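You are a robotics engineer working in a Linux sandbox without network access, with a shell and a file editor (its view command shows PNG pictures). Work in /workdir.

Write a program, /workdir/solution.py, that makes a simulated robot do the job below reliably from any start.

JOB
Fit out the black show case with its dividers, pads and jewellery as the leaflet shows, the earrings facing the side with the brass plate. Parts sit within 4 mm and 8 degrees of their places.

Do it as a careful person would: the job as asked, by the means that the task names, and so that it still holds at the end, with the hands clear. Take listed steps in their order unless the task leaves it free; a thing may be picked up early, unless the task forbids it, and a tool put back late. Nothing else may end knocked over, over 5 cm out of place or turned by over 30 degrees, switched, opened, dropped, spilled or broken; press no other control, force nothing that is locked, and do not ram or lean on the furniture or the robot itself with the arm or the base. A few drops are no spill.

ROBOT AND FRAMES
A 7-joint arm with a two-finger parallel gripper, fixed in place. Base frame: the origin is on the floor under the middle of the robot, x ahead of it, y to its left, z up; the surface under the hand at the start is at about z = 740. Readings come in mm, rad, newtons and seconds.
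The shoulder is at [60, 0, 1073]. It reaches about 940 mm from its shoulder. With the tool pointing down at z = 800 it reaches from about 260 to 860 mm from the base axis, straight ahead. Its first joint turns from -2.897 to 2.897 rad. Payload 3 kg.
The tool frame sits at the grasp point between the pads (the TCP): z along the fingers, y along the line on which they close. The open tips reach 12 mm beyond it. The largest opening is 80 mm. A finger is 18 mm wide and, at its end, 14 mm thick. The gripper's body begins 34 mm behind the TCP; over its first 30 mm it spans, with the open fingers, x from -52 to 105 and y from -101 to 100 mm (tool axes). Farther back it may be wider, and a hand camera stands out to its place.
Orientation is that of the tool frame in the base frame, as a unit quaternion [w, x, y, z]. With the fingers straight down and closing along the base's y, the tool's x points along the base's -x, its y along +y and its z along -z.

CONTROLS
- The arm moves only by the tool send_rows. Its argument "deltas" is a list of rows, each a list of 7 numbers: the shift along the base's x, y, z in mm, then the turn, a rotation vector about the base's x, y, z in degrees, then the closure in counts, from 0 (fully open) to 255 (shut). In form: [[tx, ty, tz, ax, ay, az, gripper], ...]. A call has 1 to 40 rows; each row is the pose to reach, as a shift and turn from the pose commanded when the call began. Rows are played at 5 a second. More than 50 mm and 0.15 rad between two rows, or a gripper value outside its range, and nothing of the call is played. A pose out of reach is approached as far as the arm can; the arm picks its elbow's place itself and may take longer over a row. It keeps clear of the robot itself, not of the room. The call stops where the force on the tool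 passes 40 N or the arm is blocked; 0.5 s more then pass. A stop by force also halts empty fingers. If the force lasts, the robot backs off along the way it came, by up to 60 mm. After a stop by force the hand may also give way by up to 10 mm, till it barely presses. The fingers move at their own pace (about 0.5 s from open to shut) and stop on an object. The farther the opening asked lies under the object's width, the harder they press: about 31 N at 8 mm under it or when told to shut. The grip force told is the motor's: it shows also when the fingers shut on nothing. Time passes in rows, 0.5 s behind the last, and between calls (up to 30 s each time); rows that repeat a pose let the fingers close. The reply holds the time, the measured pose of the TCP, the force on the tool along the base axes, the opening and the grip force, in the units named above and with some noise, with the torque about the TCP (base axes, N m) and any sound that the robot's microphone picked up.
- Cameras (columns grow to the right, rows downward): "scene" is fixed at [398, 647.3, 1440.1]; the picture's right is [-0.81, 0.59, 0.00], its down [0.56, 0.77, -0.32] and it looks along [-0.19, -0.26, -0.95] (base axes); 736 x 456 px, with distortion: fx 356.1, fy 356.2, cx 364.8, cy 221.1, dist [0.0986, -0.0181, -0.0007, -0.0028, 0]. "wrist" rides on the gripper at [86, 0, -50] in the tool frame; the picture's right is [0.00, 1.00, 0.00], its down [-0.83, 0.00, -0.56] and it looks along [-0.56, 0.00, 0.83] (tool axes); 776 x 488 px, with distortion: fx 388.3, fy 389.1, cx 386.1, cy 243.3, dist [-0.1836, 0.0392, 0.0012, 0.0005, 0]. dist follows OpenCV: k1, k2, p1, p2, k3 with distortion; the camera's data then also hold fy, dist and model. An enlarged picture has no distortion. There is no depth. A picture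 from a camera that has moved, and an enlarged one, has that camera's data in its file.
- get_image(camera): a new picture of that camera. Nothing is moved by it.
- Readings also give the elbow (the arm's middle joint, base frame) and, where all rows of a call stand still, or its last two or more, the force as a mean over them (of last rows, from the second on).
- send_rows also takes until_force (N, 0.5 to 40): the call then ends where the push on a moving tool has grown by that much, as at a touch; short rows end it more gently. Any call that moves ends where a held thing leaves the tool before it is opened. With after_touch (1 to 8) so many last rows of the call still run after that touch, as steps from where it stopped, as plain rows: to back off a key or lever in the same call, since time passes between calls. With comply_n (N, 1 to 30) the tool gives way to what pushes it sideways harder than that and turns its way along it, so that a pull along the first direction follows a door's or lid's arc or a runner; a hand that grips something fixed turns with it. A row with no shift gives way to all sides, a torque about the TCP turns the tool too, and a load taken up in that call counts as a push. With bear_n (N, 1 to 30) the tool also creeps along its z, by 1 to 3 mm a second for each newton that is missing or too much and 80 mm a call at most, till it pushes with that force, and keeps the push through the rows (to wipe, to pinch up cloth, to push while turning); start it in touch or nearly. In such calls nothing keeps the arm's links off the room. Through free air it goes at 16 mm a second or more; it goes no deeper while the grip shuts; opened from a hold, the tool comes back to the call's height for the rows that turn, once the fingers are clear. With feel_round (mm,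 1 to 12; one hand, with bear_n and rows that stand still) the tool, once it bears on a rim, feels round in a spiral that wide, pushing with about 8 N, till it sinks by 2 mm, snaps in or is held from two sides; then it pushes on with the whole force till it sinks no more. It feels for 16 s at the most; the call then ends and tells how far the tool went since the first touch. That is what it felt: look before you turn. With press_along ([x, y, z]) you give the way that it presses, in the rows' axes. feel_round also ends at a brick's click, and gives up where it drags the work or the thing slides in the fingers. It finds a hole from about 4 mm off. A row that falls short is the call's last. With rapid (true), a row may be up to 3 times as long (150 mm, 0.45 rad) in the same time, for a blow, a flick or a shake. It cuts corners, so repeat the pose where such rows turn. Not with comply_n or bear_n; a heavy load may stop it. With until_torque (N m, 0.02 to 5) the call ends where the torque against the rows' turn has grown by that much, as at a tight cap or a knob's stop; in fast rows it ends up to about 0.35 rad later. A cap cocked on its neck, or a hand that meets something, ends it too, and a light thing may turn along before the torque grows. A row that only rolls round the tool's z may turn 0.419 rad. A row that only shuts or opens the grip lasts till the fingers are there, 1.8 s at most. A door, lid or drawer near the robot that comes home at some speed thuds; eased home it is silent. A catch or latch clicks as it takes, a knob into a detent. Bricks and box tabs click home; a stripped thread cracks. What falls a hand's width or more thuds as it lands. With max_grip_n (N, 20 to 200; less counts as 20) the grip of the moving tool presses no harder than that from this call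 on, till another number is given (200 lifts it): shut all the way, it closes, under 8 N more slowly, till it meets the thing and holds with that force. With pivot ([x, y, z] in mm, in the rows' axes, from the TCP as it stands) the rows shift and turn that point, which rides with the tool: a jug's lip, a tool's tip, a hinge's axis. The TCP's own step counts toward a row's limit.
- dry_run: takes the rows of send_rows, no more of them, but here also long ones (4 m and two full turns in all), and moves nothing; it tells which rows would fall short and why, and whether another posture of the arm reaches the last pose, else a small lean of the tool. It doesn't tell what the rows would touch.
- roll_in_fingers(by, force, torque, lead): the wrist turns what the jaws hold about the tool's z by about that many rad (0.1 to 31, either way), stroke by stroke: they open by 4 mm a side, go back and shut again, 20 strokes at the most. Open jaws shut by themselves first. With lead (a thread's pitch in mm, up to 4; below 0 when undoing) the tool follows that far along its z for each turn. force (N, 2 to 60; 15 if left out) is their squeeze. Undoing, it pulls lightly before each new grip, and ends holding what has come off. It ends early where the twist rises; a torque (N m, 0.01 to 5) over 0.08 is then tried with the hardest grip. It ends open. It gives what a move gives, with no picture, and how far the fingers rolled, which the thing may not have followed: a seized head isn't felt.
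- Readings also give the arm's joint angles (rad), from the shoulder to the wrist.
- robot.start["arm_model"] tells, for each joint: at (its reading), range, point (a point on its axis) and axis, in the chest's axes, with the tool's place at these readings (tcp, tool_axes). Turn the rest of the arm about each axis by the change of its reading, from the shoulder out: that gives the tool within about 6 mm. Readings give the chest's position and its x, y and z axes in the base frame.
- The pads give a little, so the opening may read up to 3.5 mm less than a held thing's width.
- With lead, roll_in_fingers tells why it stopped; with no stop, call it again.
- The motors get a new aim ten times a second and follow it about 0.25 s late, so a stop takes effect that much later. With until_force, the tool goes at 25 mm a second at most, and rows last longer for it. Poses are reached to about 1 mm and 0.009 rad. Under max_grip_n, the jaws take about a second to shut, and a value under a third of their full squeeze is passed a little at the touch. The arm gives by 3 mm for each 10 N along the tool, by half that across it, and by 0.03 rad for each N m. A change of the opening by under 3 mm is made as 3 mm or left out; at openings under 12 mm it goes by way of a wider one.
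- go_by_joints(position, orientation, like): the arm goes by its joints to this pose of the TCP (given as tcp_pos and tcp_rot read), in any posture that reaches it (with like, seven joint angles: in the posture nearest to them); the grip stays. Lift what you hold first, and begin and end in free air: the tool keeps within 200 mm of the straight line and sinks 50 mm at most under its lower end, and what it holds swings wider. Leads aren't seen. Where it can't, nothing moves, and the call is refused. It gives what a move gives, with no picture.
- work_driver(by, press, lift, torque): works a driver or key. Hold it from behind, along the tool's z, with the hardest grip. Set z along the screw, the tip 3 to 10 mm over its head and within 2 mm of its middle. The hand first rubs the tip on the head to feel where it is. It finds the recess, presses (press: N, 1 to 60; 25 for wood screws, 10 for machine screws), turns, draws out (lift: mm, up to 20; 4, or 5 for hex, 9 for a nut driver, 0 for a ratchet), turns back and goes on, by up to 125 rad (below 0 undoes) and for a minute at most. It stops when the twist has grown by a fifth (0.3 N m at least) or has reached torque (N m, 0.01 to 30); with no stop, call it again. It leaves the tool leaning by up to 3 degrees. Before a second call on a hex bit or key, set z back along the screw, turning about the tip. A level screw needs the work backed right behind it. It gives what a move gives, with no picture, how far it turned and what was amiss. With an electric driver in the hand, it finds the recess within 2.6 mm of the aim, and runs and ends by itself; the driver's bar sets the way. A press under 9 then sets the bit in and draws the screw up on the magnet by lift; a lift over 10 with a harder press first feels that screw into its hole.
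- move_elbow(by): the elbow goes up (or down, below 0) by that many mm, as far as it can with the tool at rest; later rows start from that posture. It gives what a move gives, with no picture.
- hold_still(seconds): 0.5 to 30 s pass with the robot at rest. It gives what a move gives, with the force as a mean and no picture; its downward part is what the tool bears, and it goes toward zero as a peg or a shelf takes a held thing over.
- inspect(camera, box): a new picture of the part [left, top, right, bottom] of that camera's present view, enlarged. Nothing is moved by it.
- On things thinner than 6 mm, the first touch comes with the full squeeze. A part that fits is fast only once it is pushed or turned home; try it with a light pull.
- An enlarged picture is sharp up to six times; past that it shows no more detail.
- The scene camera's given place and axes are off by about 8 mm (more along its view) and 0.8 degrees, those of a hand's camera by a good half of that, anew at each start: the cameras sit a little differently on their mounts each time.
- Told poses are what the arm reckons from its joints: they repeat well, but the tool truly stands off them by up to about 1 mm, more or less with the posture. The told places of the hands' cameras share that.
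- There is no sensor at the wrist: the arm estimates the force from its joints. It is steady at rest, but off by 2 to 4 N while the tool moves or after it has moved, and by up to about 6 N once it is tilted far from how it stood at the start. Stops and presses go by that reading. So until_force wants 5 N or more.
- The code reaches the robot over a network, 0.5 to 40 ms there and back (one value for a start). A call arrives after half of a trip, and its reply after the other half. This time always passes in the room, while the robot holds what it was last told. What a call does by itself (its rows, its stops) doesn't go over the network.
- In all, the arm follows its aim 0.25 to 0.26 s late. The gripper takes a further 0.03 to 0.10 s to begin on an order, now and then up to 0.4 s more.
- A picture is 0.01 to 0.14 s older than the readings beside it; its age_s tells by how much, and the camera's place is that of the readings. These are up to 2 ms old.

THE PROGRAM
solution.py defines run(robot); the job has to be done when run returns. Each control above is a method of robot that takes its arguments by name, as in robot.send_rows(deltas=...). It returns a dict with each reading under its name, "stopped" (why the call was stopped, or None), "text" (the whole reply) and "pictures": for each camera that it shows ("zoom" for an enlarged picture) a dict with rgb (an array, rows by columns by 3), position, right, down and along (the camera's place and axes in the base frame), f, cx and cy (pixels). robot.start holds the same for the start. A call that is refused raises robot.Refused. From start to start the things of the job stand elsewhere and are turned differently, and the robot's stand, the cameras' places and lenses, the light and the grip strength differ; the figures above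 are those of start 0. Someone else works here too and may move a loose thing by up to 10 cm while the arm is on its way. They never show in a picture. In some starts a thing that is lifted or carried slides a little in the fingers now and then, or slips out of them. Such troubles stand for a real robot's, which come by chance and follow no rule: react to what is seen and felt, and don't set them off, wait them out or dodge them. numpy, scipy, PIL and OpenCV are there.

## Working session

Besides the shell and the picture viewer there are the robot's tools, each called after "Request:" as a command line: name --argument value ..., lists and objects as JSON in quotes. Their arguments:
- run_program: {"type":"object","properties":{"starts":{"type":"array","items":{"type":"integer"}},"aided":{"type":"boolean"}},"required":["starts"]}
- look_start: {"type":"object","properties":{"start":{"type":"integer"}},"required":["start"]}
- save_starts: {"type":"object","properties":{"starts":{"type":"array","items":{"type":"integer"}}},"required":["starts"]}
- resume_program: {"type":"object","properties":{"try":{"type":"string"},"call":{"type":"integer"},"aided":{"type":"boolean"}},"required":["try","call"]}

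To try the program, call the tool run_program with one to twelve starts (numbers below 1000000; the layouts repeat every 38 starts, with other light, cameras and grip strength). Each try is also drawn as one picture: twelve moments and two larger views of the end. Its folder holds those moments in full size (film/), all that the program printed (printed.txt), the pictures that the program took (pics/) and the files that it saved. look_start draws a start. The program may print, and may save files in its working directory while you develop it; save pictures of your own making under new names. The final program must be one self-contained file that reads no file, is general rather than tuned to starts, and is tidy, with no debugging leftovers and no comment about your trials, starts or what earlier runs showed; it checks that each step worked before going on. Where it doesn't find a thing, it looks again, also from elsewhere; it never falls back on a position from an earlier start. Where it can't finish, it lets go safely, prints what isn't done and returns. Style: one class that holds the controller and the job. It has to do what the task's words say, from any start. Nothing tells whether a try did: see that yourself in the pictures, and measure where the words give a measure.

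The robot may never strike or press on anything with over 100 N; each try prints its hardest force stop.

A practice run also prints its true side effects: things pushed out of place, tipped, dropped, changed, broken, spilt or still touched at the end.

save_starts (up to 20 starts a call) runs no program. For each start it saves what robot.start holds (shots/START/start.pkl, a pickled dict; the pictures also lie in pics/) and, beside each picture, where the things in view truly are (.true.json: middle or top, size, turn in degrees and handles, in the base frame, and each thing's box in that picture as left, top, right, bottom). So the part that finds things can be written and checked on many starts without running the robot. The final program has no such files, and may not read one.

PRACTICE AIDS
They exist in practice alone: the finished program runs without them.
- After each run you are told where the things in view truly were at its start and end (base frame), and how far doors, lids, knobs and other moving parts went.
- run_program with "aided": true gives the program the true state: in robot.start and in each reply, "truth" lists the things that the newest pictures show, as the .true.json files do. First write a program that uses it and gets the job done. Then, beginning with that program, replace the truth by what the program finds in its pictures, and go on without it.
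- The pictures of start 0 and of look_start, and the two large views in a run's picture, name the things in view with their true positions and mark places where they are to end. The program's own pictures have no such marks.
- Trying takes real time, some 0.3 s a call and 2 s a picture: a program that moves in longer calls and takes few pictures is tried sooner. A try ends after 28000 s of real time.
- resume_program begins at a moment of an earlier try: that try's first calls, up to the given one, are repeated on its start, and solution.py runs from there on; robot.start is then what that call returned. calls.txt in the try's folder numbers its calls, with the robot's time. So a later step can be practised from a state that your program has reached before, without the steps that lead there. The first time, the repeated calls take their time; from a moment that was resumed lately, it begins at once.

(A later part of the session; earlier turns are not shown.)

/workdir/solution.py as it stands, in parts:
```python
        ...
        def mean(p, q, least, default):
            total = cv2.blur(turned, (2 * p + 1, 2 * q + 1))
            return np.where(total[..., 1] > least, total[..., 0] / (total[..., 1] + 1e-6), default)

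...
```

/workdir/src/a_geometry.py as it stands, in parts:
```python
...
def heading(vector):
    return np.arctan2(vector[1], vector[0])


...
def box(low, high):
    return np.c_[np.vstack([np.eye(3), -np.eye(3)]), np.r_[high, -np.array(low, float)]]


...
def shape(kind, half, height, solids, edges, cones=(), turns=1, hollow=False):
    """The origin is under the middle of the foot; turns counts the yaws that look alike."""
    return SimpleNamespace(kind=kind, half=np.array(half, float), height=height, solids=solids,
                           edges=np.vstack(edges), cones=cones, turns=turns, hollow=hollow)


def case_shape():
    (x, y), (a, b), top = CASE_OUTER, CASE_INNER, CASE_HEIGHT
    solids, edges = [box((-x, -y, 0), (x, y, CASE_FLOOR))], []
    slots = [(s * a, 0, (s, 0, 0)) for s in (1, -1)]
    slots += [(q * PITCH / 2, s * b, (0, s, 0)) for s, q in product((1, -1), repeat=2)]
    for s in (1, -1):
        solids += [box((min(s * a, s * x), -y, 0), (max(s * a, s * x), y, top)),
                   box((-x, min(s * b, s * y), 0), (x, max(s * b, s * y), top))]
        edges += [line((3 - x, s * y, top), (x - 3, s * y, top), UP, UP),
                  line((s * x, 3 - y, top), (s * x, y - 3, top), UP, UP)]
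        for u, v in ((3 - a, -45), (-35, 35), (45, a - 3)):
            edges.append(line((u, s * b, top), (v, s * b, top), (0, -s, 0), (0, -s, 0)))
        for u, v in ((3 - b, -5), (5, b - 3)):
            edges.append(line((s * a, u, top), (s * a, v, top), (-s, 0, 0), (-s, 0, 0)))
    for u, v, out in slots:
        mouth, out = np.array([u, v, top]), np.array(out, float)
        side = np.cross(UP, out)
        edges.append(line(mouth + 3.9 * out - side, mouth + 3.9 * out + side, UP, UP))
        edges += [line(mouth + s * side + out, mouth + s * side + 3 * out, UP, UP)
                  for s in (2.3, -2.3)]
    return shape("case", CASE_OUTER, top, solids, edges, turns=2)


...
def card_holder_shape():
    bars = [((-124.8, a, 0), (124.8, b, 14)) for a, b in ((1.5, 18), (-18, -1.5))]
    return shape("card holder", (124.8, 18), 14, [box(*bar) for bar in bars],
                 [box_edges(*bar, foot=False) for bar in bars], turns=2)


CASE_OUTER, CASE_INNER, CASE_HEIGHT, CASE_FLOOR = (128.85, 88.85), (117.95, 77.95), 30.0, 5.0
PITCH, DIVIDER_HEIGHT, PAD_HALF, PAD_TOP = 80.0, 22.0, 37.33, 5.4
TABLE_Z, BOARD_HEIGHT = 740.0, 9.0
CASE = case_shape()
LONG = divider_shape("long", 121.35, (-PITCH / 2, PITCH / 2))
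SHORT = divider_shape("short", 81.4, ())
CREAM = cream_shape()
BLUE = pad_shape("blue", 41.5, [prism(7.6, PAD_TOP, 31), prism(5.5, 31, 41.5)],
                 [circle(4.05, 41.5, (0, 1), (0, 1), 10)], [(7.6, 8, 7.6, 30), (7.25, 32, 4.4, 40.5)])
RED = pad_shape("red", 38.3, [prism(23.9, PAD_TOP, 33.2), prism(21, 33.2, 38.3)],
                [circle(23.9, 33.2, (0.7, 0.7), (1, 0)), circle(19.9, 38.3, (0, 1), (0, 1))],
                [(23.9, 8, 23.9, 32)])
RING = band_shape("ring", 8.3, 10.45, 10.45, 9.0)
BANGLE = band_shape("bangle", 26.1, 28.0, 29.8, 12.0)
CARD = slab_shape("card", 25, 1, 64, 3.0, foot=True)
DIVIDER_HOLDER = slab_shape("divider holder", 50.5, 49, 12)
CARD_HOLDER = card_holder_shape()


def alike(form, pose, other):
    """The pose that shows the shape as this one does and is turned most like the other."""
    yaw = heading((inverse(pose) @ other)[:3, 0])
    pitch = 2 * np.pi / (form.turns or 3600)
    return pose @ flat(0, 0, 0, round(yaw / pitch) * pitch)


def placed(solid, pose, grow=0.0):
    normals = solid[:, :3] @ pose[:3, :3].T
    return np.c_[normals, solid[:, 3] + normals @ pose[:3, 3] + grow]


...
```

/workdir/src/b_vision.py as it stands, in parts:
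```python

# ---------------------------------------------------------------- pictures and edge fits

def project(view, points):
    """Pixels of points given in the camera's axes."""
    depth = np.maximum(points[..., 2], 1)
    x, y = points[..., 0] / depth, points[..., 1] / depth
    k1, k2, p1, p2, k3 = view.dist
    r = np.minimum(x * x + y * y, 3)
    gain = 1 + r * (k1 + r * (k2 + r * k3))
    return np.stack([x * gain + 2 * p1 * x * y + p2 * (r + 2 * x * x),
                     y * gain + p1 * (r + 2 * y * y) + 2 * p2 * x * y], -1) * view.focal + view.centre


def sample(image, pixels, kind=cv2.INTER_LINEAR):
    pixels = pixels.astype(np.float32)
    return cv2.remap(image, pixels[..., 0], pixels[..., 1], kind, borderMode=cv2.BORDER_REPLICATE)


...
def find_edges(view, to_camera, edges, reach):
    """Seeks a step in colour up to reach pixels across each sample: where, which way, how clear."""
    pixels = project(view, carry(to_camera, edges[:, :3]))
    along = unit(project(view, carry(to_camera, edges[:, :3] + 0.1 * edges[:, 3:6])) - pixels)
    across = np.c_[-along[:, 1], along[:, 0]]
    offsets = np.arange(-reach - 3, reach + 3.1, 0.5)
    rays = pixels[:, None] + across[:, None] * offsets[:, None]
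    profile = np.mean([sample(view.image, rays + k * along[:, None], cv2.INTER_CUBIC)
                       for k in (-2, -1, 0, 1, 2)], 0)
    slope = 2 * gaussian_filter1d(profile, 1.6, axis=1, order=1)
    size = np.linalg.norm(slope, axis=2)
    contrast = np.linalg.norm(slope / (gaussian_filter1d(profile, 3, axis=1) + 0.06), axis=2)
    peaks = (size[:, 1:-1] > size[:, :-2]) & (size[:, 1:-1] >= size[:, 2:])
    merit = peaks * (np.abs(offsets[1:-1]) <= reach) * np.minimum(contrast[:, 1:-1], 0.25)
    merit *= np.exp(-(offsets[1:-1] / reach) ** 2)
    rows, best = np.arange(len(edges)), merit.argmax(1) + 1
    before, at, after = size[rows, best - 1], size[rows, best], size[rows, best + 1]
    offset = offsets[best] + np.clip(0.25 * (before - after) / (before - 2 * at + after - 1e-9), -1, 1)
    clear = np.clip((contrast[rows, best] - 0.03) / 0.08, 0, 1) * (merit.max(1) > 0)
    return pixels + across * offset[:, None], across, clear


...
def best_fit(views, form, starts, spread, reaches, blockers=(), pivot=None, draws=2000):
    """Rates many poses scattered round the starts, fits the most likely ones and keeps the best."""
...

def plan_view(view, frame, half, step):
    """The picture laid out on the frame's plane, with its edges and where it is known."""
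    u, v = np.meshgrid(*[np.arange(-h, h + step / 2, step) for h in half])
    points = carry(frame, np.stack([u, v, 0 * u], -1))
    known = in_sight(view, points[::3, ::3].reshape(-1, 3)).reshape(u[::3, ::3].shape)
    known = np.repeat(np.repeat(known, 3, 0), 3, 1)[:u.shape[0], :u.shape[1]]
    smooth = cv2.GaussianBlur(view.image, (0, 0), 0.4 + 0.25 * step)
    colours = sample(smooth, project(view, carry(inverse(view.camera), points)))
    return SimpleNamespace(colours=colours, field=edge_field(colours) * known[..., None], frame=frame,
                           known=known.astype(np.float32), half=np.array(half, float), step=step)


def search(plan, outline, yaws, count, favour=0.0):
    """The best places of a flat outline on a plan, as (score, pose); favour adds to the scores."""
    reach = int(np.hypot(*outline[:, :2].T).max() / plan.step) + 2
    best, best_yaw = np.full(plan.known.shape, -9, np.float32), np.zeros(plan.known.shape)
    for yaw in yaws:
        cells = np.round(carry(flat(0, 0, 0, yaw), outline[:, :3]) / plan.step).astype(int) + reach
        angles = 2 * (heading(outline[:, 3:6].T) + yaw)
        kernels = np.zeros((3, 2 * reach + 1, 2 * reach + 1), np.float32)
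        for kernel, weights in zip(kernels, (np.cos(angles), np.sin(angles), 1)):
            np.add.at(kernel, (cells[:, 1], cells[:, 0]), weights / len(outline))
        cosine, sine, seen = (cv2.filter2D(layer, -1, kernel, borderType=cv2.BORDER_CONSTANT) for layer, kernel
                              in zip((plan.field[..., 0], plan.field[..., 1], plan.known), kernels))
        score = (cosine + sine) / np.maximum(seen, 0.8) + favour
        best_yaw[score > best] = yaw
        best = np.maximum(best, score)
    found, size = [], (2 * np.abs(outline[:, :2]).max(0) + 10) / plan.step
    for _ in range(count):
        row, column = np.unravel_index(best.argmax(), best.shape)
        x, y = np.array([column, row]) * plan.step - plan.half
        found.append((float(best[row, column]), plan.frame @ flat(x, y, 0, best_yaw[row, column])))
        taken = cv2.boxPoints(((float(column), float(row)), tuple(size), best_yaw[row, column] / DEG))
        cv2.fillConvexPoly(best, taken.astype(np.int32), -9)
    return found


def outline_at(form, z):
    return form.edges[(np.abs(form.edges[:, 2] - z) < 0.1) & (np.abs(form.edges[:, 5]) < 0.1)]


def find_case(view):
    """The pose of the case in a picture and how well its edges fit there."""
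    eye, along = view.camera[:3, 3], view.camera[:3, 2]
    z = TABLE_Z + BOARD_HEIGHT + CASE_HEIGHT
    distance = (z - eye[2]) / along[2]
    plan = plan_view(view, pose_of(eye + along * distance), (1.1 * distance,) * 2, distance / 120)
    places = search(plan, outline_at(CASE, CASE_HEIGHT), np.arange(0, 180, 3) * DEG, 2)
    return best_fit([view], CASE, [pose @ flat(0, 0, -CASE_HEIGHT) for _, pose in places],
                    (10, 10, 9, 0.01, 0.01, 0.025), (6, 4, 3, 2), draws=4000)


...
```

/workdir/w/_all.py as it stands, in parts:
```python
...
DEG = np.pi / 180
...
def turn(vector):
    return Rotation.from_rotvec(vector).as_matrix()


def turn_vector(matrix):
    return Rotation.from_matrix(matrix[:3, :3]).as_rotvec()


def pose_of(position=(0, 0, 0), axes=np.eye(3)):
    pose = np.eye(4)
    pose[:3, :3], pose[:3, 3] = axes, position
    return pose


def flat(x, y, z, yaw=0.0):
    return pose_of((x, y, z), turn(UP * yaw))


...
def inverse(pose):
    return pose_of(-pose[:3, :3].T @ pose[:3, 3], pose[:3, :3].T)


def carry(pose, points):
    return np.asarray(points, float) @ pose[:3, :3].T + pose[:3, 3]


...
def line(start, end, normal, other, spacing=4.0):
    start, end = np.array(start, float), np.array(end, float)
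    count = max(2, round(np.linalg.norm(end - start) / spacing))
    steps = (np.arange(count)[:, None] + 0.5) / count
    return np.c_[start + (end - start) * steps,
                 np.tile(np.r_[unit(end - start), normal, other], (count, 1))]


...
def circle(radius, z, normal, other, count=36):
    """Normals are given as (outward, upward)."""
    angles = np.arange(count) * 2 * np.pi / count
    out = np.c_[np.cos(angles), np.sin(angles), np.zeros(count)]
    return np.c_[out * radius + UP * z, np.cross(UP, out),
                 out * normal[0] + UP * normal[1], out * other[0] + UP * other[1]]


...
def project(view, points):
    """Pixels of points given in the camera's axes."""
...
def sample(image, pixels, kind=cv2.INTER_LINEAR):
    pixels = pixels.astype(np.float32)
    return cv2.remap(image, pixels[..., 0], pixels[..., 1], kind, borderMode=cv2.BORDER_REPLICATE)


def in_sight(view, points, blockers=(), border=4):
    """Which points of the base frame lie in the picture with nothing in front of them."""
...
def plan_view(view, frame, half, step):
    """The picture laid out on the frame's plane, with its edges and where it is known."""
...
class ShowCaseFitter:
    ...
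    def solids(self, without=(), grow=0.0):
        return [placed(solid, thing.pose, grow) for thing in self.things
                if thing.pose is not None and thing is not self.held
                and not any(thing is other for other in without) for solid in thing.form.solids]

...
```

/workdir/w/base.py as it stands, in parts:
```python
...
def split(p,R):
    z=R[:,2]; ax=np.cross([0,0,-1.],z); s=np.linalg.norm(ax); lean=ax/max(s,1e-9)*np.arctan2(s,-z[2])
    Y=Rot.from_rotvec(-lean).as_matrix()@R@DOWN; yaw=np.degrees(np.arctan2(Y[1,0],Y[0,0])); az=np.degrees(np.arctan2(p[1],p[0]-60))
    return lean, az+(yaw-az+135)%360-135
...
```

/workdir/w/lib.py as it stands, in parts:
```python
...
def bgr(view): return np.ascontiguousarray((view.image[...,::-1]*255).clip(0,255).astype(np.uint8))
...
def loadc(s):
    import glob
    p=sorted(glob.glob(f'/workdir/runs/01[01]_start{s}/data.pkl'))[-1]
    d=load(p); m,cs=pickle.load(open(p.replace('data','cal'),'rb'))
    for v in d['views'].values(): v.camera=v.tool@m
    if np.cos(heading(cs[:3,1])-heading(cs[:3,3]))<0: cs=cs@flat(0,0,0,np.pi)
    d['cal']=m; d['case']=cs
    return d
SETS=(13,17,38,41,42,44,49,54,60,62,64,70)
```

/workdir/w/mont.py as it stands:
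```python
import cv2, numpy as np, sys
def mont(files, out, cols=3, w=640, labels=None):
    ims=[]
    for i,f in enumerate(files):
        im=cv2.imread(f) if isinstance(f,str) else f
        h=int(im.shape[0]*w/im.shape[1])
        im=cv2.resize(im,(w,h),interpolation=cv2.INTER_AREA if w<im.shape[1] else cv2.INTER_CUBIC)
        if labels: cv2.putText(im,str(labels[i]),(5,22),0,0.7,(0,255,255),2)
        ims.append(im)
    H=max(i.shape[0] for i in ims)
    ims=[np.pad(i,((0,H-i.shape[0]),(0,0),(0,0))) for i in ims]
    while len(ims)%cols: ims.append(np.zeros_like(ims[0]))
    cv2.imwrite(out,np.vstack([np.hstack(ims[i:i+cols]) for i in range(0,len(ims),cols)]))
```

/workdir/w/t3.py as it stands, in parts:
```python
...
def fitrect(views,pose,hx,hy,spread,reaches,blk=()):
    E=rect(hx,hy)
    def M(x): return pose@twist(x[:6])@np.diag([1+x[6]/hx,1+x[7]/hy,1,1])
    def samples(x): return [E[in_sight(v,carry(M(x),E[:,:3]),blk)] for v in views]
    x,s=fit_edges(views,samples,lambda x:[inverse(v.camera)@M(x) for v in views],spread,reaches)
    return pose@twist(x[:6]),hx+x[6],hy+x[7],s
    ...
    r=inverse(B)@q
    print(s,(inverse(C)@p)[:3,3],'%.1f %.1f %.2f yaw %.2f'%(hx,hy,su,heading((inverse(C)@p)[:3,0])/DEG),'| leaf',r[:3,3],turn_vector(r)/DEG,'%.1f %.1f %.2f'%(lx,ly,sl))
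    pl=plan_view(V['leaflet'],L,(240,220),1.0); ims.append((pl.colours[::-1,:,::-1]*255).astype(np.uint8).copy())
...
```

View /workdir/w/m.png

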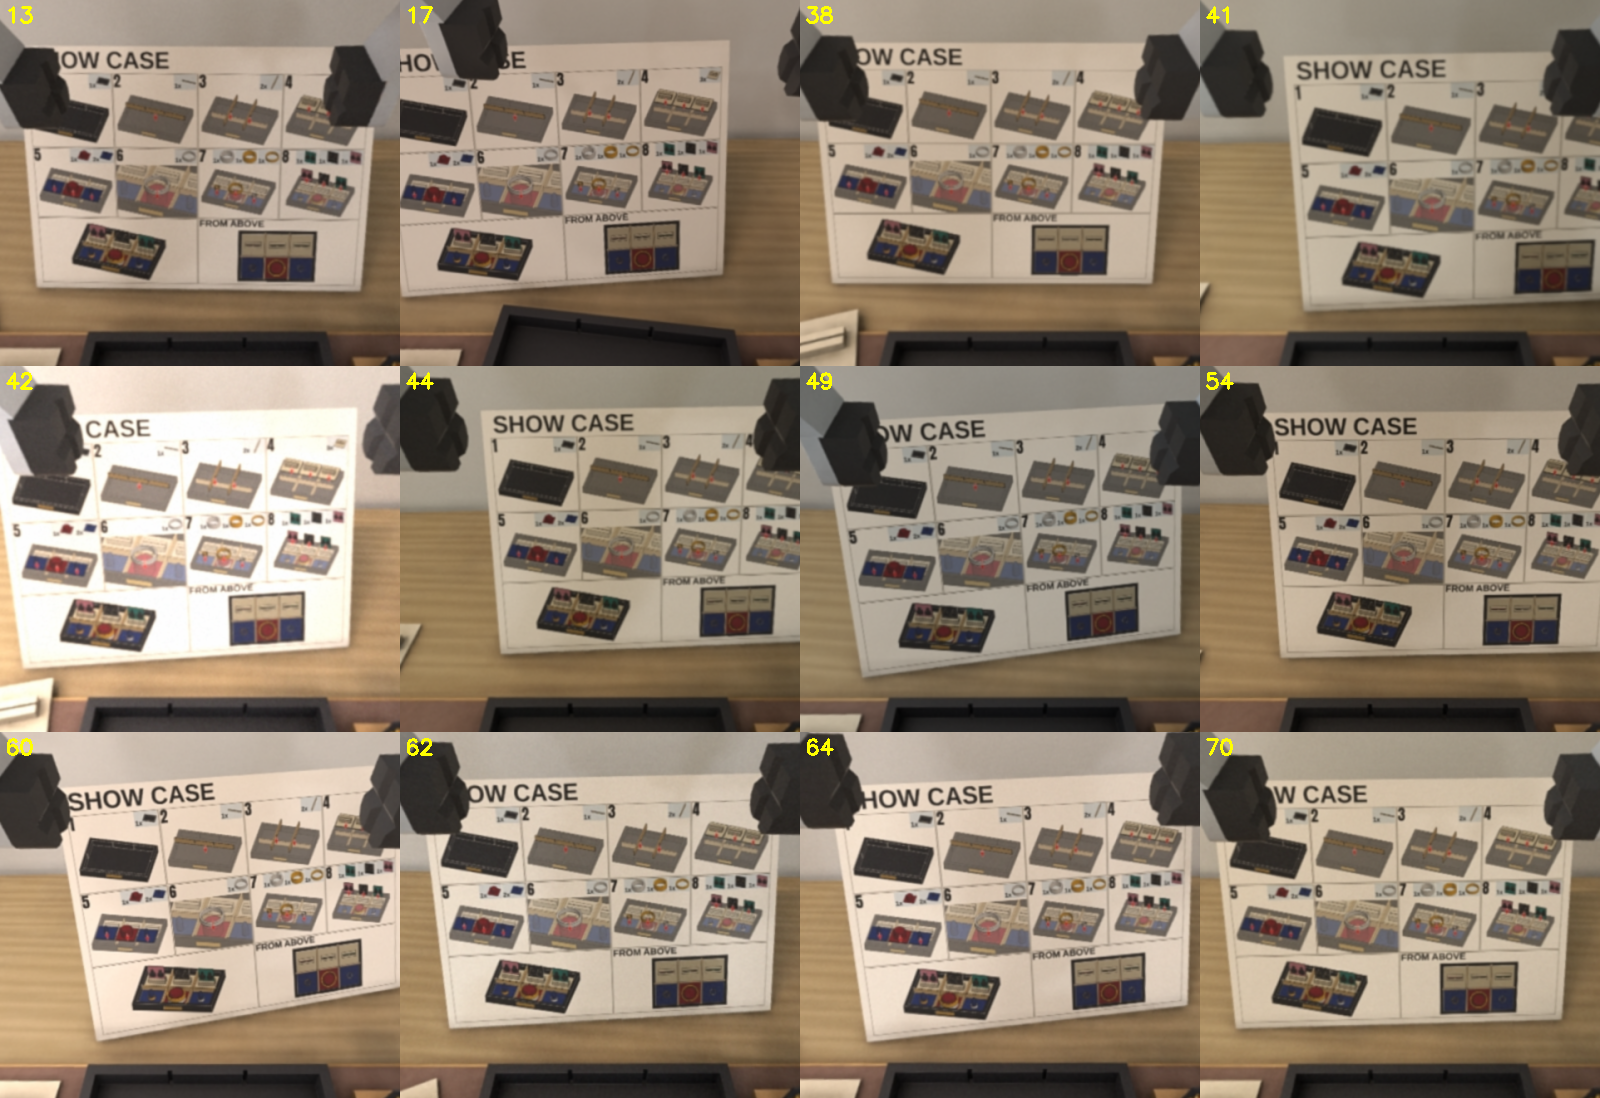

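```bash
cd /workdir; cat > w/t4.py <<'EOF'
import sys,time,glob; sys.path.insert(0,'/workdir/w')
exec(open('/workdir/w/t3.py').read().split('ims=[]')[0])
ims=[]
for s in (13,38,70):
    d=loadc(s); V=d['views']; C=d['case']; B=C@flat(0,-65,0)
    L=B@pose_of((-10,242,146),turn([60*DEG,0,0]))
    vs=[V['leaflet'],V['sweep'],V['survey2'],V['cal0'],V['survey0'],V['survey1'],V['cal1'],V['cal2']]
    best=None
    for hx in (180,190):
      for dy in (-10,0,10):
        r=fitrect(vs,L@flat(0,dy,0),hx,158,(15,15,15,.01,.002,.03,5,5),(16,10,6,3,2))
        if best is None or r[3]>best[3]: best=r
    q,lx,ly,sl=best
    r=inverse(B)@q
    print(s,'| leaf',r[:3,3],turn_vector(r)/DEG,'%.1f %.1f %.2f'%(lx,ly,sl),carry(r,(0,-ly,0)),carry(r,(0,ly,0)))
    if s==38:
        pl=plan_view(V['leaflet'],q,(200,175),.5); im=(pl.colours[::-1,:,::-1]*255).astype(np.uint8).copy()
        for t in range(-200,201,50):
            cv2.putText(im,str(t),(400+2*t-10,695),0,.4,(0,255,255),1); cv2.line(im,(400+2*t,670),(400+2*t,682),(0,255,255))
            cv2.putText(im,str(t),(2,350-2*t),0,.4,(0,255,255),1); cv2.line(im,(20,350-2*t),(35,350-2*t),(0,255,255))
        ims.append(im); ims.append(bgr(V['cal1'])[::-1,::-1].copy())
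mont(ims,'w/m.png',2,801)
EOF
python w/t4.py
```

```text
13 | leaf [ -7.46 227.56 157.36] [60.12  0.13  0.01] 171.3 147.3 0.66 [ -7.6  154.21  29.67] [ -7.31 300.91 285.04]
38 | leaf [-15.41 228.56 157.91] [60.34 -0.   -0.05] 168.7 148.4 0.62 [-15.5  155.12  28.93] [-15.31 302.   286.89]
70 | leaf [-11.71 232.72 166.29] [60.29 -0.11 -0.05] 172.3 157.7 0.55 [-11.67 154.58  29.35] [-11.75 310.87 303.22]
```

View /workdir/w/m.png

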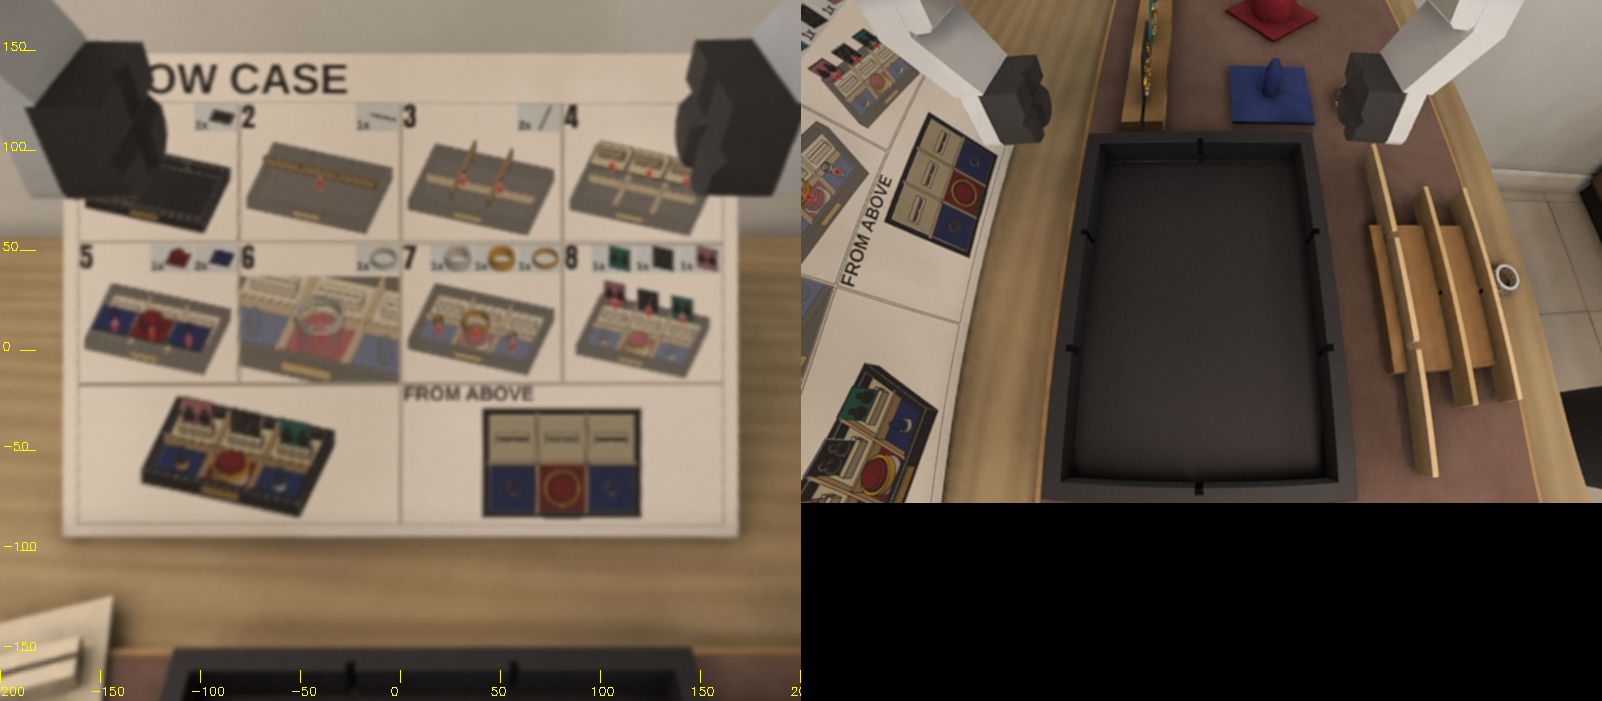

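```bash
cd /workdir; cat > w/t4.py <<'EOF'
import sys,time,glob; sys.path.insert(0,'/workdir/w')
exec(open('/workdir/w/t3.py').read().split('ims=[]')[0])
ims=[]
for s in (13,38,70):
    d=loadc(s); V=d['views']; C=d['case']; B=C@flat(0,-65,0)
    L0=B@pose_of((-12,228.5,158),turn([60.3*DEG,0,0]))@flat(0,27.5,0)
    vs=[V['leaflet'],V['sweep'],V['survey2'],V['cal0'],V['survey0'],V['survey1'],V['cal1'],V['cal2']]
    best=None; eye=V['leaflet'].camera[:3,3]
    for k in np.arange(1,1.3,.02):
        L=pose_of(eye+(L0[:3,3]-eye)*k,L0[:3,:3])
        r=fitrect(vs,L,169*k,121*k,(15,15,15,.02,.002,.03,5,5),(10,6,3,2))
        if best is None or r[3]>best[3]: best=r
    q,lx,ly,sl=best
    r=inverse(B)@q
    print(s,'| leaf',r[:3,3],turn_vector(r)/DEG,'%.1f %.1f %.2f'%(lx,ly,sl),carry(r,(0,-ly,0)),carry(r,(0,ly,0)))
    if s==38:
        pl=plan_view(V['leaflet'],q,(200,175),.5); im=(pl.colours[::-1,:,::-1]*255).astype(np.uint8).copy()
        g=pl.colours.mean(2)
        from scipy.signal import find_peaks
        for name,prof,h in (('x',g[int((175+5)*2):int((175+20)*2)].max(0),200),('y',g[:,300:500].mean(1),175),('x2',g[int((175-80)*2):int((175-50)*2)].mean(0),200),('y2',g[:,520:660].mean(1),175)):
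            dd=np.abs(gaussian_filter1d(prof,1.5,order=1)); print(name,'edges',find_peaks(dd,height=.025)[0]*.5-h,'lines',find_peaks(-prof,prominence=.04,width=(0,10))[0]*.5-h)
EOF
python w/t4.py
```

```text
13 | leaf [-11.07 321.49 118.01] [59.99  0.19 -0.31] 218.6 152.6 0.59 [-11.99 245.16 -14.15] [-10.15 397.82 250.17]
38 | leaf [-19.98 313.35 127.1 ] [59.66  0.09 -0.14] 210.2 150.5 0.92 [-20.4  237.33  -2.79] [-19.57 389.37 257.  ]
x edges [] lines [-100.5    0.5  101. ]
y edges [-150.] lines [127.  134.5 142. ]
x2 edges [51.] lines [ 11.   30.   44.5 147.5]
y2 edges [-149.5 -138.  -105.5  -74.5  -70.5   15.5] lines [-89.5 -73.   -9.   26.5]
70 | leaf [-14.48 297.51 133.81] [60.7  -0.66  1.33] 207.8 144.2 0.64 [-10.92 226.99   8.12] [-18.04 368.03 259.49]
```

```bash
cd /workdir; cat > w/t5.py <<'EOF'
import sys,time,glob; sys.path.insert(0,'/workdir/w')
from lib import *
from collections import defaultdict
S=defaultdict(list)
def col(v,pts):
    ok=in_sight(v,pts)
    if ok.mean()<.7: return
    c=sample(v.image,project(v,carry(inverse(v.camera),pts[ok]))[None])[0]
    c=np.log(c+.02); return np.median(np.c_[c[:,0]-c[:,1],c[:,1]-c[:,2],c[:,1]],0)
def ring(r,z): return circle(r,z,(0,1),(0,1))[:,:3]
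for s in SETS:
    d=loadc(s); V=d['views']; C=d['case']
    if s==17: C=flat(450,428,749,-47*DEG)@flat(0,140,0)
    for k in ('survey0','survey1','survey2'):
        v=V[k]
        def add(n,p):
            c=col(v,p)
            if c is not None: S[n].append(c)
        add('cloth',carry(C,np.c_[np.linspace(-400,400,80),np.full(80,-110),np.zeros(80)][slice(0,45) if k=='survey0' else slice(35,80)]))
        add('table',carry(C,np.c_[np.linspace(-250,250,80),np.full(80,-252),np.zeros(80)-9]))
        add('case',carry(C,ring(50,5)))
        add('holder',carry(C@flat(0,-157,0),ring(6,12)*[5,1,1]))
        add('cardholder',carry(C@flat(280,37,0),ring(2,14)*[50,1,1]))
        if s!=17: add('plate',carry(C,np.c_[np.linspace(-20,20,20),np.full(20,-89.5),np.zeros(20)+15]))
        for t in d['start_truth']:
            if t['tilt'] and 'card' not in t['name']: continue
            P=flat(*t['centre'][:2],t['foot_top_z'][0]-.5,t['yaw']*DEG); n=t['name']
            if 'pad' in n: add(n,carry(P,ring(33,5.4)))
            if 'bangle' in n: add(n,carry(P,ring(27.5,12)))
            if 'band' in n: add(n,carry(P,ring(9.5,9)))
            if 'card' in n: add(n,carry(P,np.c_[np.linspace(-20,20,20),np.full(20,-2),np.zeros(20)+56]))
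            if 'divider' in n: add('div',carry(P,np.c_[np.linspace(-70,70,30),np.full(30,0),np.zeros(30)+22.5]))
for n,a in S.items():
    a=np.array(a); print('%-22s'%n,len(a),'R/G',np.percentile(a[:,0],[0,50,100]),'G/B',np.percentile(a[:,1],[0,50,100]),'G',np.exp(np.percentile(a[:,2],[0,50,100])))
EOF
python w/t5.py
```

```text
cloth                  36 R/G [0.21 0.27 0.3 ] G/B [0.12 0.16 0.2 ] G [0.26 0.31 0.57]
case                   36 R/G [0.01 0.07 0.11] G/B [-0.01  0.04  0.08] G [0.13 0.21 0.37]
holder                 36 R/G [0.23 0.31 0.34] G/B [0.32 0.44 0.51] G [0.31 0.42 0.66]
plate                  33 R/G [0.32 0.42 0.47] G/B [0.33 0.75 1.14] G [0.17 0.24 0.34]
div                    108 R/G [0.   0.18 0.22] G/B [0.23 0.3  0.39] G [0.51 0.7  1.02]
cream slotted pad      69 R/G [0.   0.1  0.13] G/B [0.04 0.16 0.2 ] G [0.55 0.76 1.02]
blue finger pad        49 R/G [-0.22 -0.14 -0.12] G/B [-0.54 -0.49 -0.45] G [0.16 0.27 0.43]
gold band ring         18 R/G [0.02 0.2  0.27] G/B [0.17 0.57 0.67] G [0.39 0.65 0.99]
cardholder             24 R/G [0.26 0.31 0.33] G/B [0.42 0.45 0.51] G [0.29 0.35 0.53]
pink earring card      24 R/G [0.41 0.45 0.49] G/B [-0.15 -0.11 -0.06] G [0.3  0.38 0.52]
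black earring card     18 R/G [0.03 0.06 0.12] G/B [-0.04 -0.01  0.1 ] G [0.11 0.14 0.18]
teal earring card      23 R/G [-0.94 -0.87 -0.8 ] G/B [0.03 0.06 0.11] G [0.3  0.38 0.51]
narrow silver bangle   16 R/G [0.02 0.05 0.08] G/B [0.02 0.05 0.07] G [0.54 0.63 0.79]
narrow gold bangle     12 R/G [0.11 0.19 0.26] G/B [0.27 0.6  0.73] G [0.42 0.64 0.83]
silver band ring       23 R/G [0.   0.07 0.1 ] G/B [0.   0.05 0.11] G [0.48 0.62 1.  ]
table                  30 R/G [0.14 0.19 0.21] G/B [0.27 0.32 0.36] G [0.42 0.51 0.74]
```

```bash
cd /workdir; python - <<'EOF'
s=open('src/a_geometry.py').read()
s=s.replace('''CASE_OUTER, CASE_INNER''','''def outline(half_x, half_y, frame, spacing):
    """The edges of a rectangle that is drawn on the frame's plane."""
    corners = carry(frame, [(x * half_x, y * half_y, 0) for x, y in ((-1, -1), (1, -1), (1, 1), (-1, 1))])
    return np.vstack([line(corners[k - 1], corners[k], frame[:3, 2], frame[:3, 2], spacing) for k in range(4)])


def board_shape():
    return shape("board", (420, 170), BOARD_HEIGHT, [box((-420, -170, 0), (420, 170, BOARD_HEIGHT))],
                 [outline(415.8, 165.8, flat(0, 0, BOARD_HEIGHT), 8)], turns=2)


def leaflet_shape():
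    sheet = pose_of((0, 0, 136), turn([60 * DEG, 0, 0]))
    wedge = np.vstack([box((-212, -80, 0), (212, 110, 268)), [*sheet[:3, 2], sheet[:3, 2] @ sheet[:3, 3]]])
    return shape("leaflet", (210, 80), 268, [wedge],
                 [outline(210, 150.5, sheet, 10), outline(49, 33.5, sheet @ flat(100.7, -104.5, 0), 5)])


CASE_OUTER, CASE_INNER''',1) if False else s
i=s.index('CASE_OUTER, CASE_INNER, CASE_HEIGHT, CASE_FLOOR =')
s=s[:i]+'''def outline(half_x, half_y, frame, spacing):
    """The edges of a rectangle that is drawn on the frame's plane."""
    corners = carry(frame, [(x * half_x, y * half_y, 0) for x, y in ((-1, -1), (1, -1), (1, 1), (-1, 1))])
    return np.vstack([line(corners[k - 1], corners[k], frame[:3, 2], frame[:3, 2], spacing) for k in range(4)])


def board_shape():
    return shape("board", (420, 170), BOARD_HEIGHT, [box((-420, -170, 0), (420, 170, BOARD_HEIGHT))],
                 [outline(415.8, 165.8, flat(0, 0, BOARD_HEIGHT), 8)], turns=2)


def leaflet_shape():
    sheet = pose_of((0, 0, 136), turn([60 * DEG, 0, 0]))
    wedge = np.vstack([box((-212, -80, 0), (212, 110, 268)), [*sheet[:3, 2], sheet[:3, 2] @ sheet[:3, 3]]])
    return shape("leaflet", (210, 80), 268, [wedge],
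                 [outline(210, 150.5, sheet, 10), outline(49, 33.5, sheet @ flat(100.7, -104.5, 0), 5)])


'''+s[i:]
s=s.replace("CARD_HOLDER = card_holder_shape()\n","CARD_HOLDER = card_holder_shape()\nBOARD = board_shape()\nLEAFLET = leaflet_shape()\n")
open('src/a_geometry.py','w').write(s)

s=open('src/b_vision.py').read()
s=s.replace("def plan_view(view, frame, half, step):","def plan_view(view, frame, half, step, blockers=()):")
s=s.replace("in_sight(view, points[::3, ::3].reshape(-1, 3))","in_sight(view, points[::3, ::3].reshape(-1, 3), blockers)")
s=s.replace("def search(plan, outline, yaws","def search(plan, edges, yaws").replace("outline[:","edges[:").replace("len(outline)","len(edges)")
s=s.replace('''def find_case(view)''','''def tint(colours, name):
    """How well the colours, given as red, green and blue, match the named one: from 0 to 1."""
    red, green, blue = np.moveaxis(np.log(colours + 0.02), -1, 0)
    (warm, warm_span), (yellow, yellow_span), (darkest, lightest) = COLOURS[name]
    match = np.exp(-((red - green - warm) / warm_span) ** 4 - ((green - blue - yellow) / yellow_span) ** 4)
    return match * (colours[..., 1] >= darkest) * (colours[..., 1] <= lightest)


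def colours_at(views, points, blockers=()):
    """The colours that the views show at points of the base frame, one row for each sight."""
    return np.vstack([sample(view.image, project(view, carry(inverse(view.camera), points))[None])[0]
                      [in_sight(view, points, blockers)] for view in views])


def find_case(view)''')
s=s.replace('''pictures and edge fits
''','''pictures and edge fits

# The logarithms of red / green and green / blue, each with its span, and the range of green.
COLOURS = {
    "cream": ((0.07, 0.11), (0.12, 0.13), (0.42, 1.1)),
    "blue": ((-0.15, 0.25), (-0.5, 0.28), (0, 1.1)),
    "red": ((1.05, 0.45), (-0.15, 0.28), (0, 1.1)),
    "wood": ((0.3, 0.13), (0.46, 0.16), (0, 1.1)),
    "pale wood": ((0.14, 0.16), (0.3, 0.14), (0.4, 1.1)),
    "gold": ((0.25, 0.35), (1.1, 0.75), (0, 1.1)),
    "silver": ((0.05, 0.12), (0.03, 0.12), (0.2, 1.1)),
    "pink": ((0.45, 0.25), (-0.12, 0.17), (0, 1.1)),
    "black": ((0.06, 0.15), (0.02, 0.15), (0, 0.33)),
    "teal": ((-0.87, 0.5), (0.06, 0.25), (0, 1.1)),
}

''')
open('src/b_vision.py','w').write(s)
EOF
cat > w/t6.py <<'EOF'
import sys,time,glob; sys.path.insert(0,'/workdir/w')
from lib import *
def cands(views,frame,half,form,z,colour,count,blk,step):
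    out=[]
    edges=outline_at(form,z)
    yaws=np.arange(0,2*np.pi/form.turns,1.6*step/np.hypot(*form.half)) if form.turns else [0.]
    for v in views:
        plan=plan_view(v,frame@flat(0,0,z),half,step,blk)
        fav=0.
        if colour:
            k=max(1,int(form.half.min()*1.4/step))
            fav=0.5*cv2.blur((tint(plan.colours,colour)*plan.known).astype(np.float32),(k,k))
        out+=[(s,p@flat(0,0,-z),v) for s,p in search(plan,edges,yaws,count,fav)]
    return sorted(out,key=lambda c:-c[0])
ims=[]
for s in map(int,sys.argv[1:]) if sys.argv[1:] else SETS:
    t0=time.time()
    d=loadc(s); V=d['views']; C=d['case']; vs=[V[k] for k in ('survey0','survey1','survey2')]
    blk=[placed(so,C) for so in CASE.solids]
    c=cands(vs[2:],C@flat(0,0,-9),(600,400),BOARD,9,None,1,blk,6.)
    B,sb=best_fit(vs,BOARD,[c[0][1]],(8,8,.5,.001,.001,.02),(8,4,2),blk,draws=500)
    B=alike(BOARD,B,C)
    allv=vs+[V['cal0'],V['sweep']]
    L,sl=best_fit(allv,LEAFLET,[B@flat(0,310,0)],(90,50,.5,.001,.001,.3),(32,16,8,4,2),blk,draws=4000)
    L2,sl2=best_fit(allv,LEAFLET,[L],(20,12,2,.01,.001,.05),(12,8,4,2),blk)
    r=inverse(B)@L2
    print(s,'board %.2f %.2f'%(c[0][0],sb),(inverse(C)@B)[:3,3],'leaf %.2f %.2f'%(sl,sl2),r[:3,3],'%.1f'%(heading(r[:3,0])/DEG),'%.1fs'%(time.time()-t0))
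    blk+=[placed(so,L2) for so in LEAFLET.solids]
    F=B@flat(0,20,9); half=(560,320)
    o=''
    for form,z,colr,n,step in ((DIVIDER_HOLDER,12,'wood',1,2.5),(CARD_HOLDER,14,'wood',1,2.5),(BLUE,5.4,'blue',2,2.5),(RED,5.4,'red',1,2.5),(CREAM,5.4,'cream',3,2.5),(BANGLE,12,None,2,1.5),(RING,9,None,2,1.2)):
        t0=time.time()
        c=cands(vs,F,half,form,z,colr,n+1,blk,step); acc=[]
        for sc,p,v in c:
            if all(np.linalg.norm(p[:2,3]-q[:2,3])>form.half.min()*1.5 for _,q in acc): acc.append((sc,p))
        T=np.array([t['centre'][:2] for t in d['start_truth']])
        o+=' %s:'%form.kind[:6]+','.join('%.2f'%sc+('(%d)'%np.hypot(*(T-p[:2,3]).T).min() if i<n and 'hold' not in form.kind and form is not RED else '') for i,(sc,p) in enumerate(acc[:n+1]))
        for sc,p in acc[:n]: blk+=[placed(so,p,2) for so in form.solids]
        if form is DIVIDER_HOLDER:
            for y,f in ((-140,LONG),(-175,SHORT),(-210,SHORT)): blk+=[placed(f.solids[0],B@flat(0,y+65,14),1)]
        if form is CARD_HOLDER:
            for x in (195,280,365): blk+=[placed(CARD.solids[0],B@flat(x,110,13),4)]
    print('   ',o)
EOF
time python w/t6.py
```

```text
13 board 0.56 0.78 [ -0.03 -64.89  -9.22] leaf 0.90 0.91 [-13.16 304.22   0.1 ] -0.7 2.8s
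     divide:0.94,0.74 card h:0.98,0.76 blue:1.40(0),1.38(1),0.97 red:1.32,0.97 cream:1.44(1),1.41(1),1.22(1),0.62 bangle:0.94(2),0.75(5),0.51 ring:0.94(0),0.54(2),0.48
17 board 0.52 0.97 [ 12.99 -82.81  -9.22] leaf 0.92 0.92 [-57.68 308.54   0.12] 4.4 2.9s
     divide:0.86,0.66 card h:1.05,0.85 blue:1.41(0),1.38(1),0.98 red:1.36,0.98 cream:1.44(0),1.42(0),1.42(0),0.57 bangle:0.94(2),0.91(2),0.45 ring:0.92(0),0.45(2),0.38
38 board 0.61 0.91 [  0.22 -64.75  -9.25] leaf 0.92 0.92 [-21.   312.91   0.36] -0.1 2.7s
     divide:0.91,0.70 card h:1.02,1.00 blue:1.40(0),1.38(1),0.97 red:1.37,0.97 cream:1.43(1),1.43(0),1.35(0),0.75 bangle:0.93(2),0.91(2),0.49 ring:0.95(5),0.87(1),0.52
41 board 0.61 0.85 [  0.25 -64.76  -9.42] leaf 0.93 0.93 [ 78.52 281.7    0.62] 2.5 2.8s
     divide:0.92,0.77 card h:1.08,1.03 blue:1.38(0),1.38(1),0.97 red:1.33,0.97 cream:1.44(0),1.42(2),1.19(6),0.68 bangle:0.88(3),0.85(2),0.50 ring:0.92(1),0.91(1),0.45
42 board 0.48 0.83 [  0.52 -64.67  -9.35] leaf 0.91 0.91 [-27.49 300.27   0.64] 4.5 2.6s
     divide:0.83,0.72 card h:1.04,1.00 blue:1.39(0),1.37(2),0.95 red:1.32,0.95 cream:1.42(1),1.37(1),1.30(1),0.68 bangle:0.91(3),0.84(3),0.52 ring:0.90(0),0.84(1),0.52
44 board 0.65 0.93 [ -0.09 -64.81  -9.12] leaf 0.91 0.91 [ 67.02 316.96  -0.15] 2.8 2.8s
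     divide:0.93,0.74 card h:1.05,1.00 blue:1.40(0),1.35(1),0.97 red:1.36,0.97 cream:1.41(0),1.36(0),1.34(9),0.78 bangle:0.92(2),0.84(3),0.48 ring:0.94(1),0.90(0),0.53
49 board 0.49 0.86 [  0.03 -64.95  -9.05] leaf 0.90 0.90 [ 16.67 304.68   0.35] 9.0 2.7s
     divide:0.86,0.68 card h:0.99,0.98 blue:1.40(0),1.39(1),0.97 red:1.35,0.97 cream:1.43(0),1.42(0),1.41(0),0.57 bangle:0.92(1),0.90(0),0.47 ring:0.88(2),0.79(2),0.51
54 board 0.61 0.88 [  0.27 -64.96  -8.95] leaf 0.84 0.84 [ 45.43 305.67  -0.03] 1.3 2.7s
     divide:0.90,0.78 card h:1.10,1.02 blue:1.40(0),1.35(0),0.98 red:1.25,0.98 cream:1.38(2),1.35(0),1.01(3),0.74 bangle:0.90(1),0.82(4),0.50 ring:0.95(1),0.93(1),0.42
60 board 0.62 0.93 [  0.17 -64.87  -9.12] leaf 0.91 0.91 [ 53.34 314.9    0.1 ] 11.4 2.8s
     divide:0.95,0.69 card h:1.11,0.80 blue:1.41(1),1.38(1),0.97 red:1.37,0.97 cream:1.46(0),1.45(1),1.44(1),0.70 bangle:0.92(3),0.91(2),0.50 ring:0.94(0),0.71(1),0.51
62 board 0.54 0.87 [ -0.16 -64.75  -9.21] leaf 0.91 0.91 [  2.58 307.46   0.18] 3.8 2.9s
     divide:0.92,0.73 card h:1.05,0.79 blue:1.39(0),1.38(0),0.98 red:1.29,0.98 cream:1.47(0),1.45(0),1.39(0),0.78 bangle:0.89(3),0.82(3),0.47 ring:0.91(0),0.87(0),0.59
64 board 0.54 0.87 [  0.32 -64.89  -9.26] leaf 0.88 0.88 [ 24.62 300.63   0.36] 7.6 2.4s
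     divide:0.90,0.69 card h:1.07,0.97 blue:1.40(1),1.38(1),0.98 red:1.38,0.98 cream:1.47(0),1.46(0),1.35(1),0.59 bangle:0.92(2),0.87(4),0.46 ring:0.89(0),0.74(3),0.57
70 board 0.53 0.51 [   0.23 -123.8    -9.34] leaf 0.90 0.90 [-11.66 359.84   0.67] 1.8 2.5s
     divide:0.90,0.77 card h:1.06,1.04 blue:1.40(1),1.40(1),0.97 red:1.30,0.97 cream:1.41(0),1.39(0),1.37(0),0.64 bangle:0.90(2),0.84(2),0.51 ring:0.93(0),0.89(1),0.50
real	3m14.938s
user	3m27.729s
sys	0m1.051s
```

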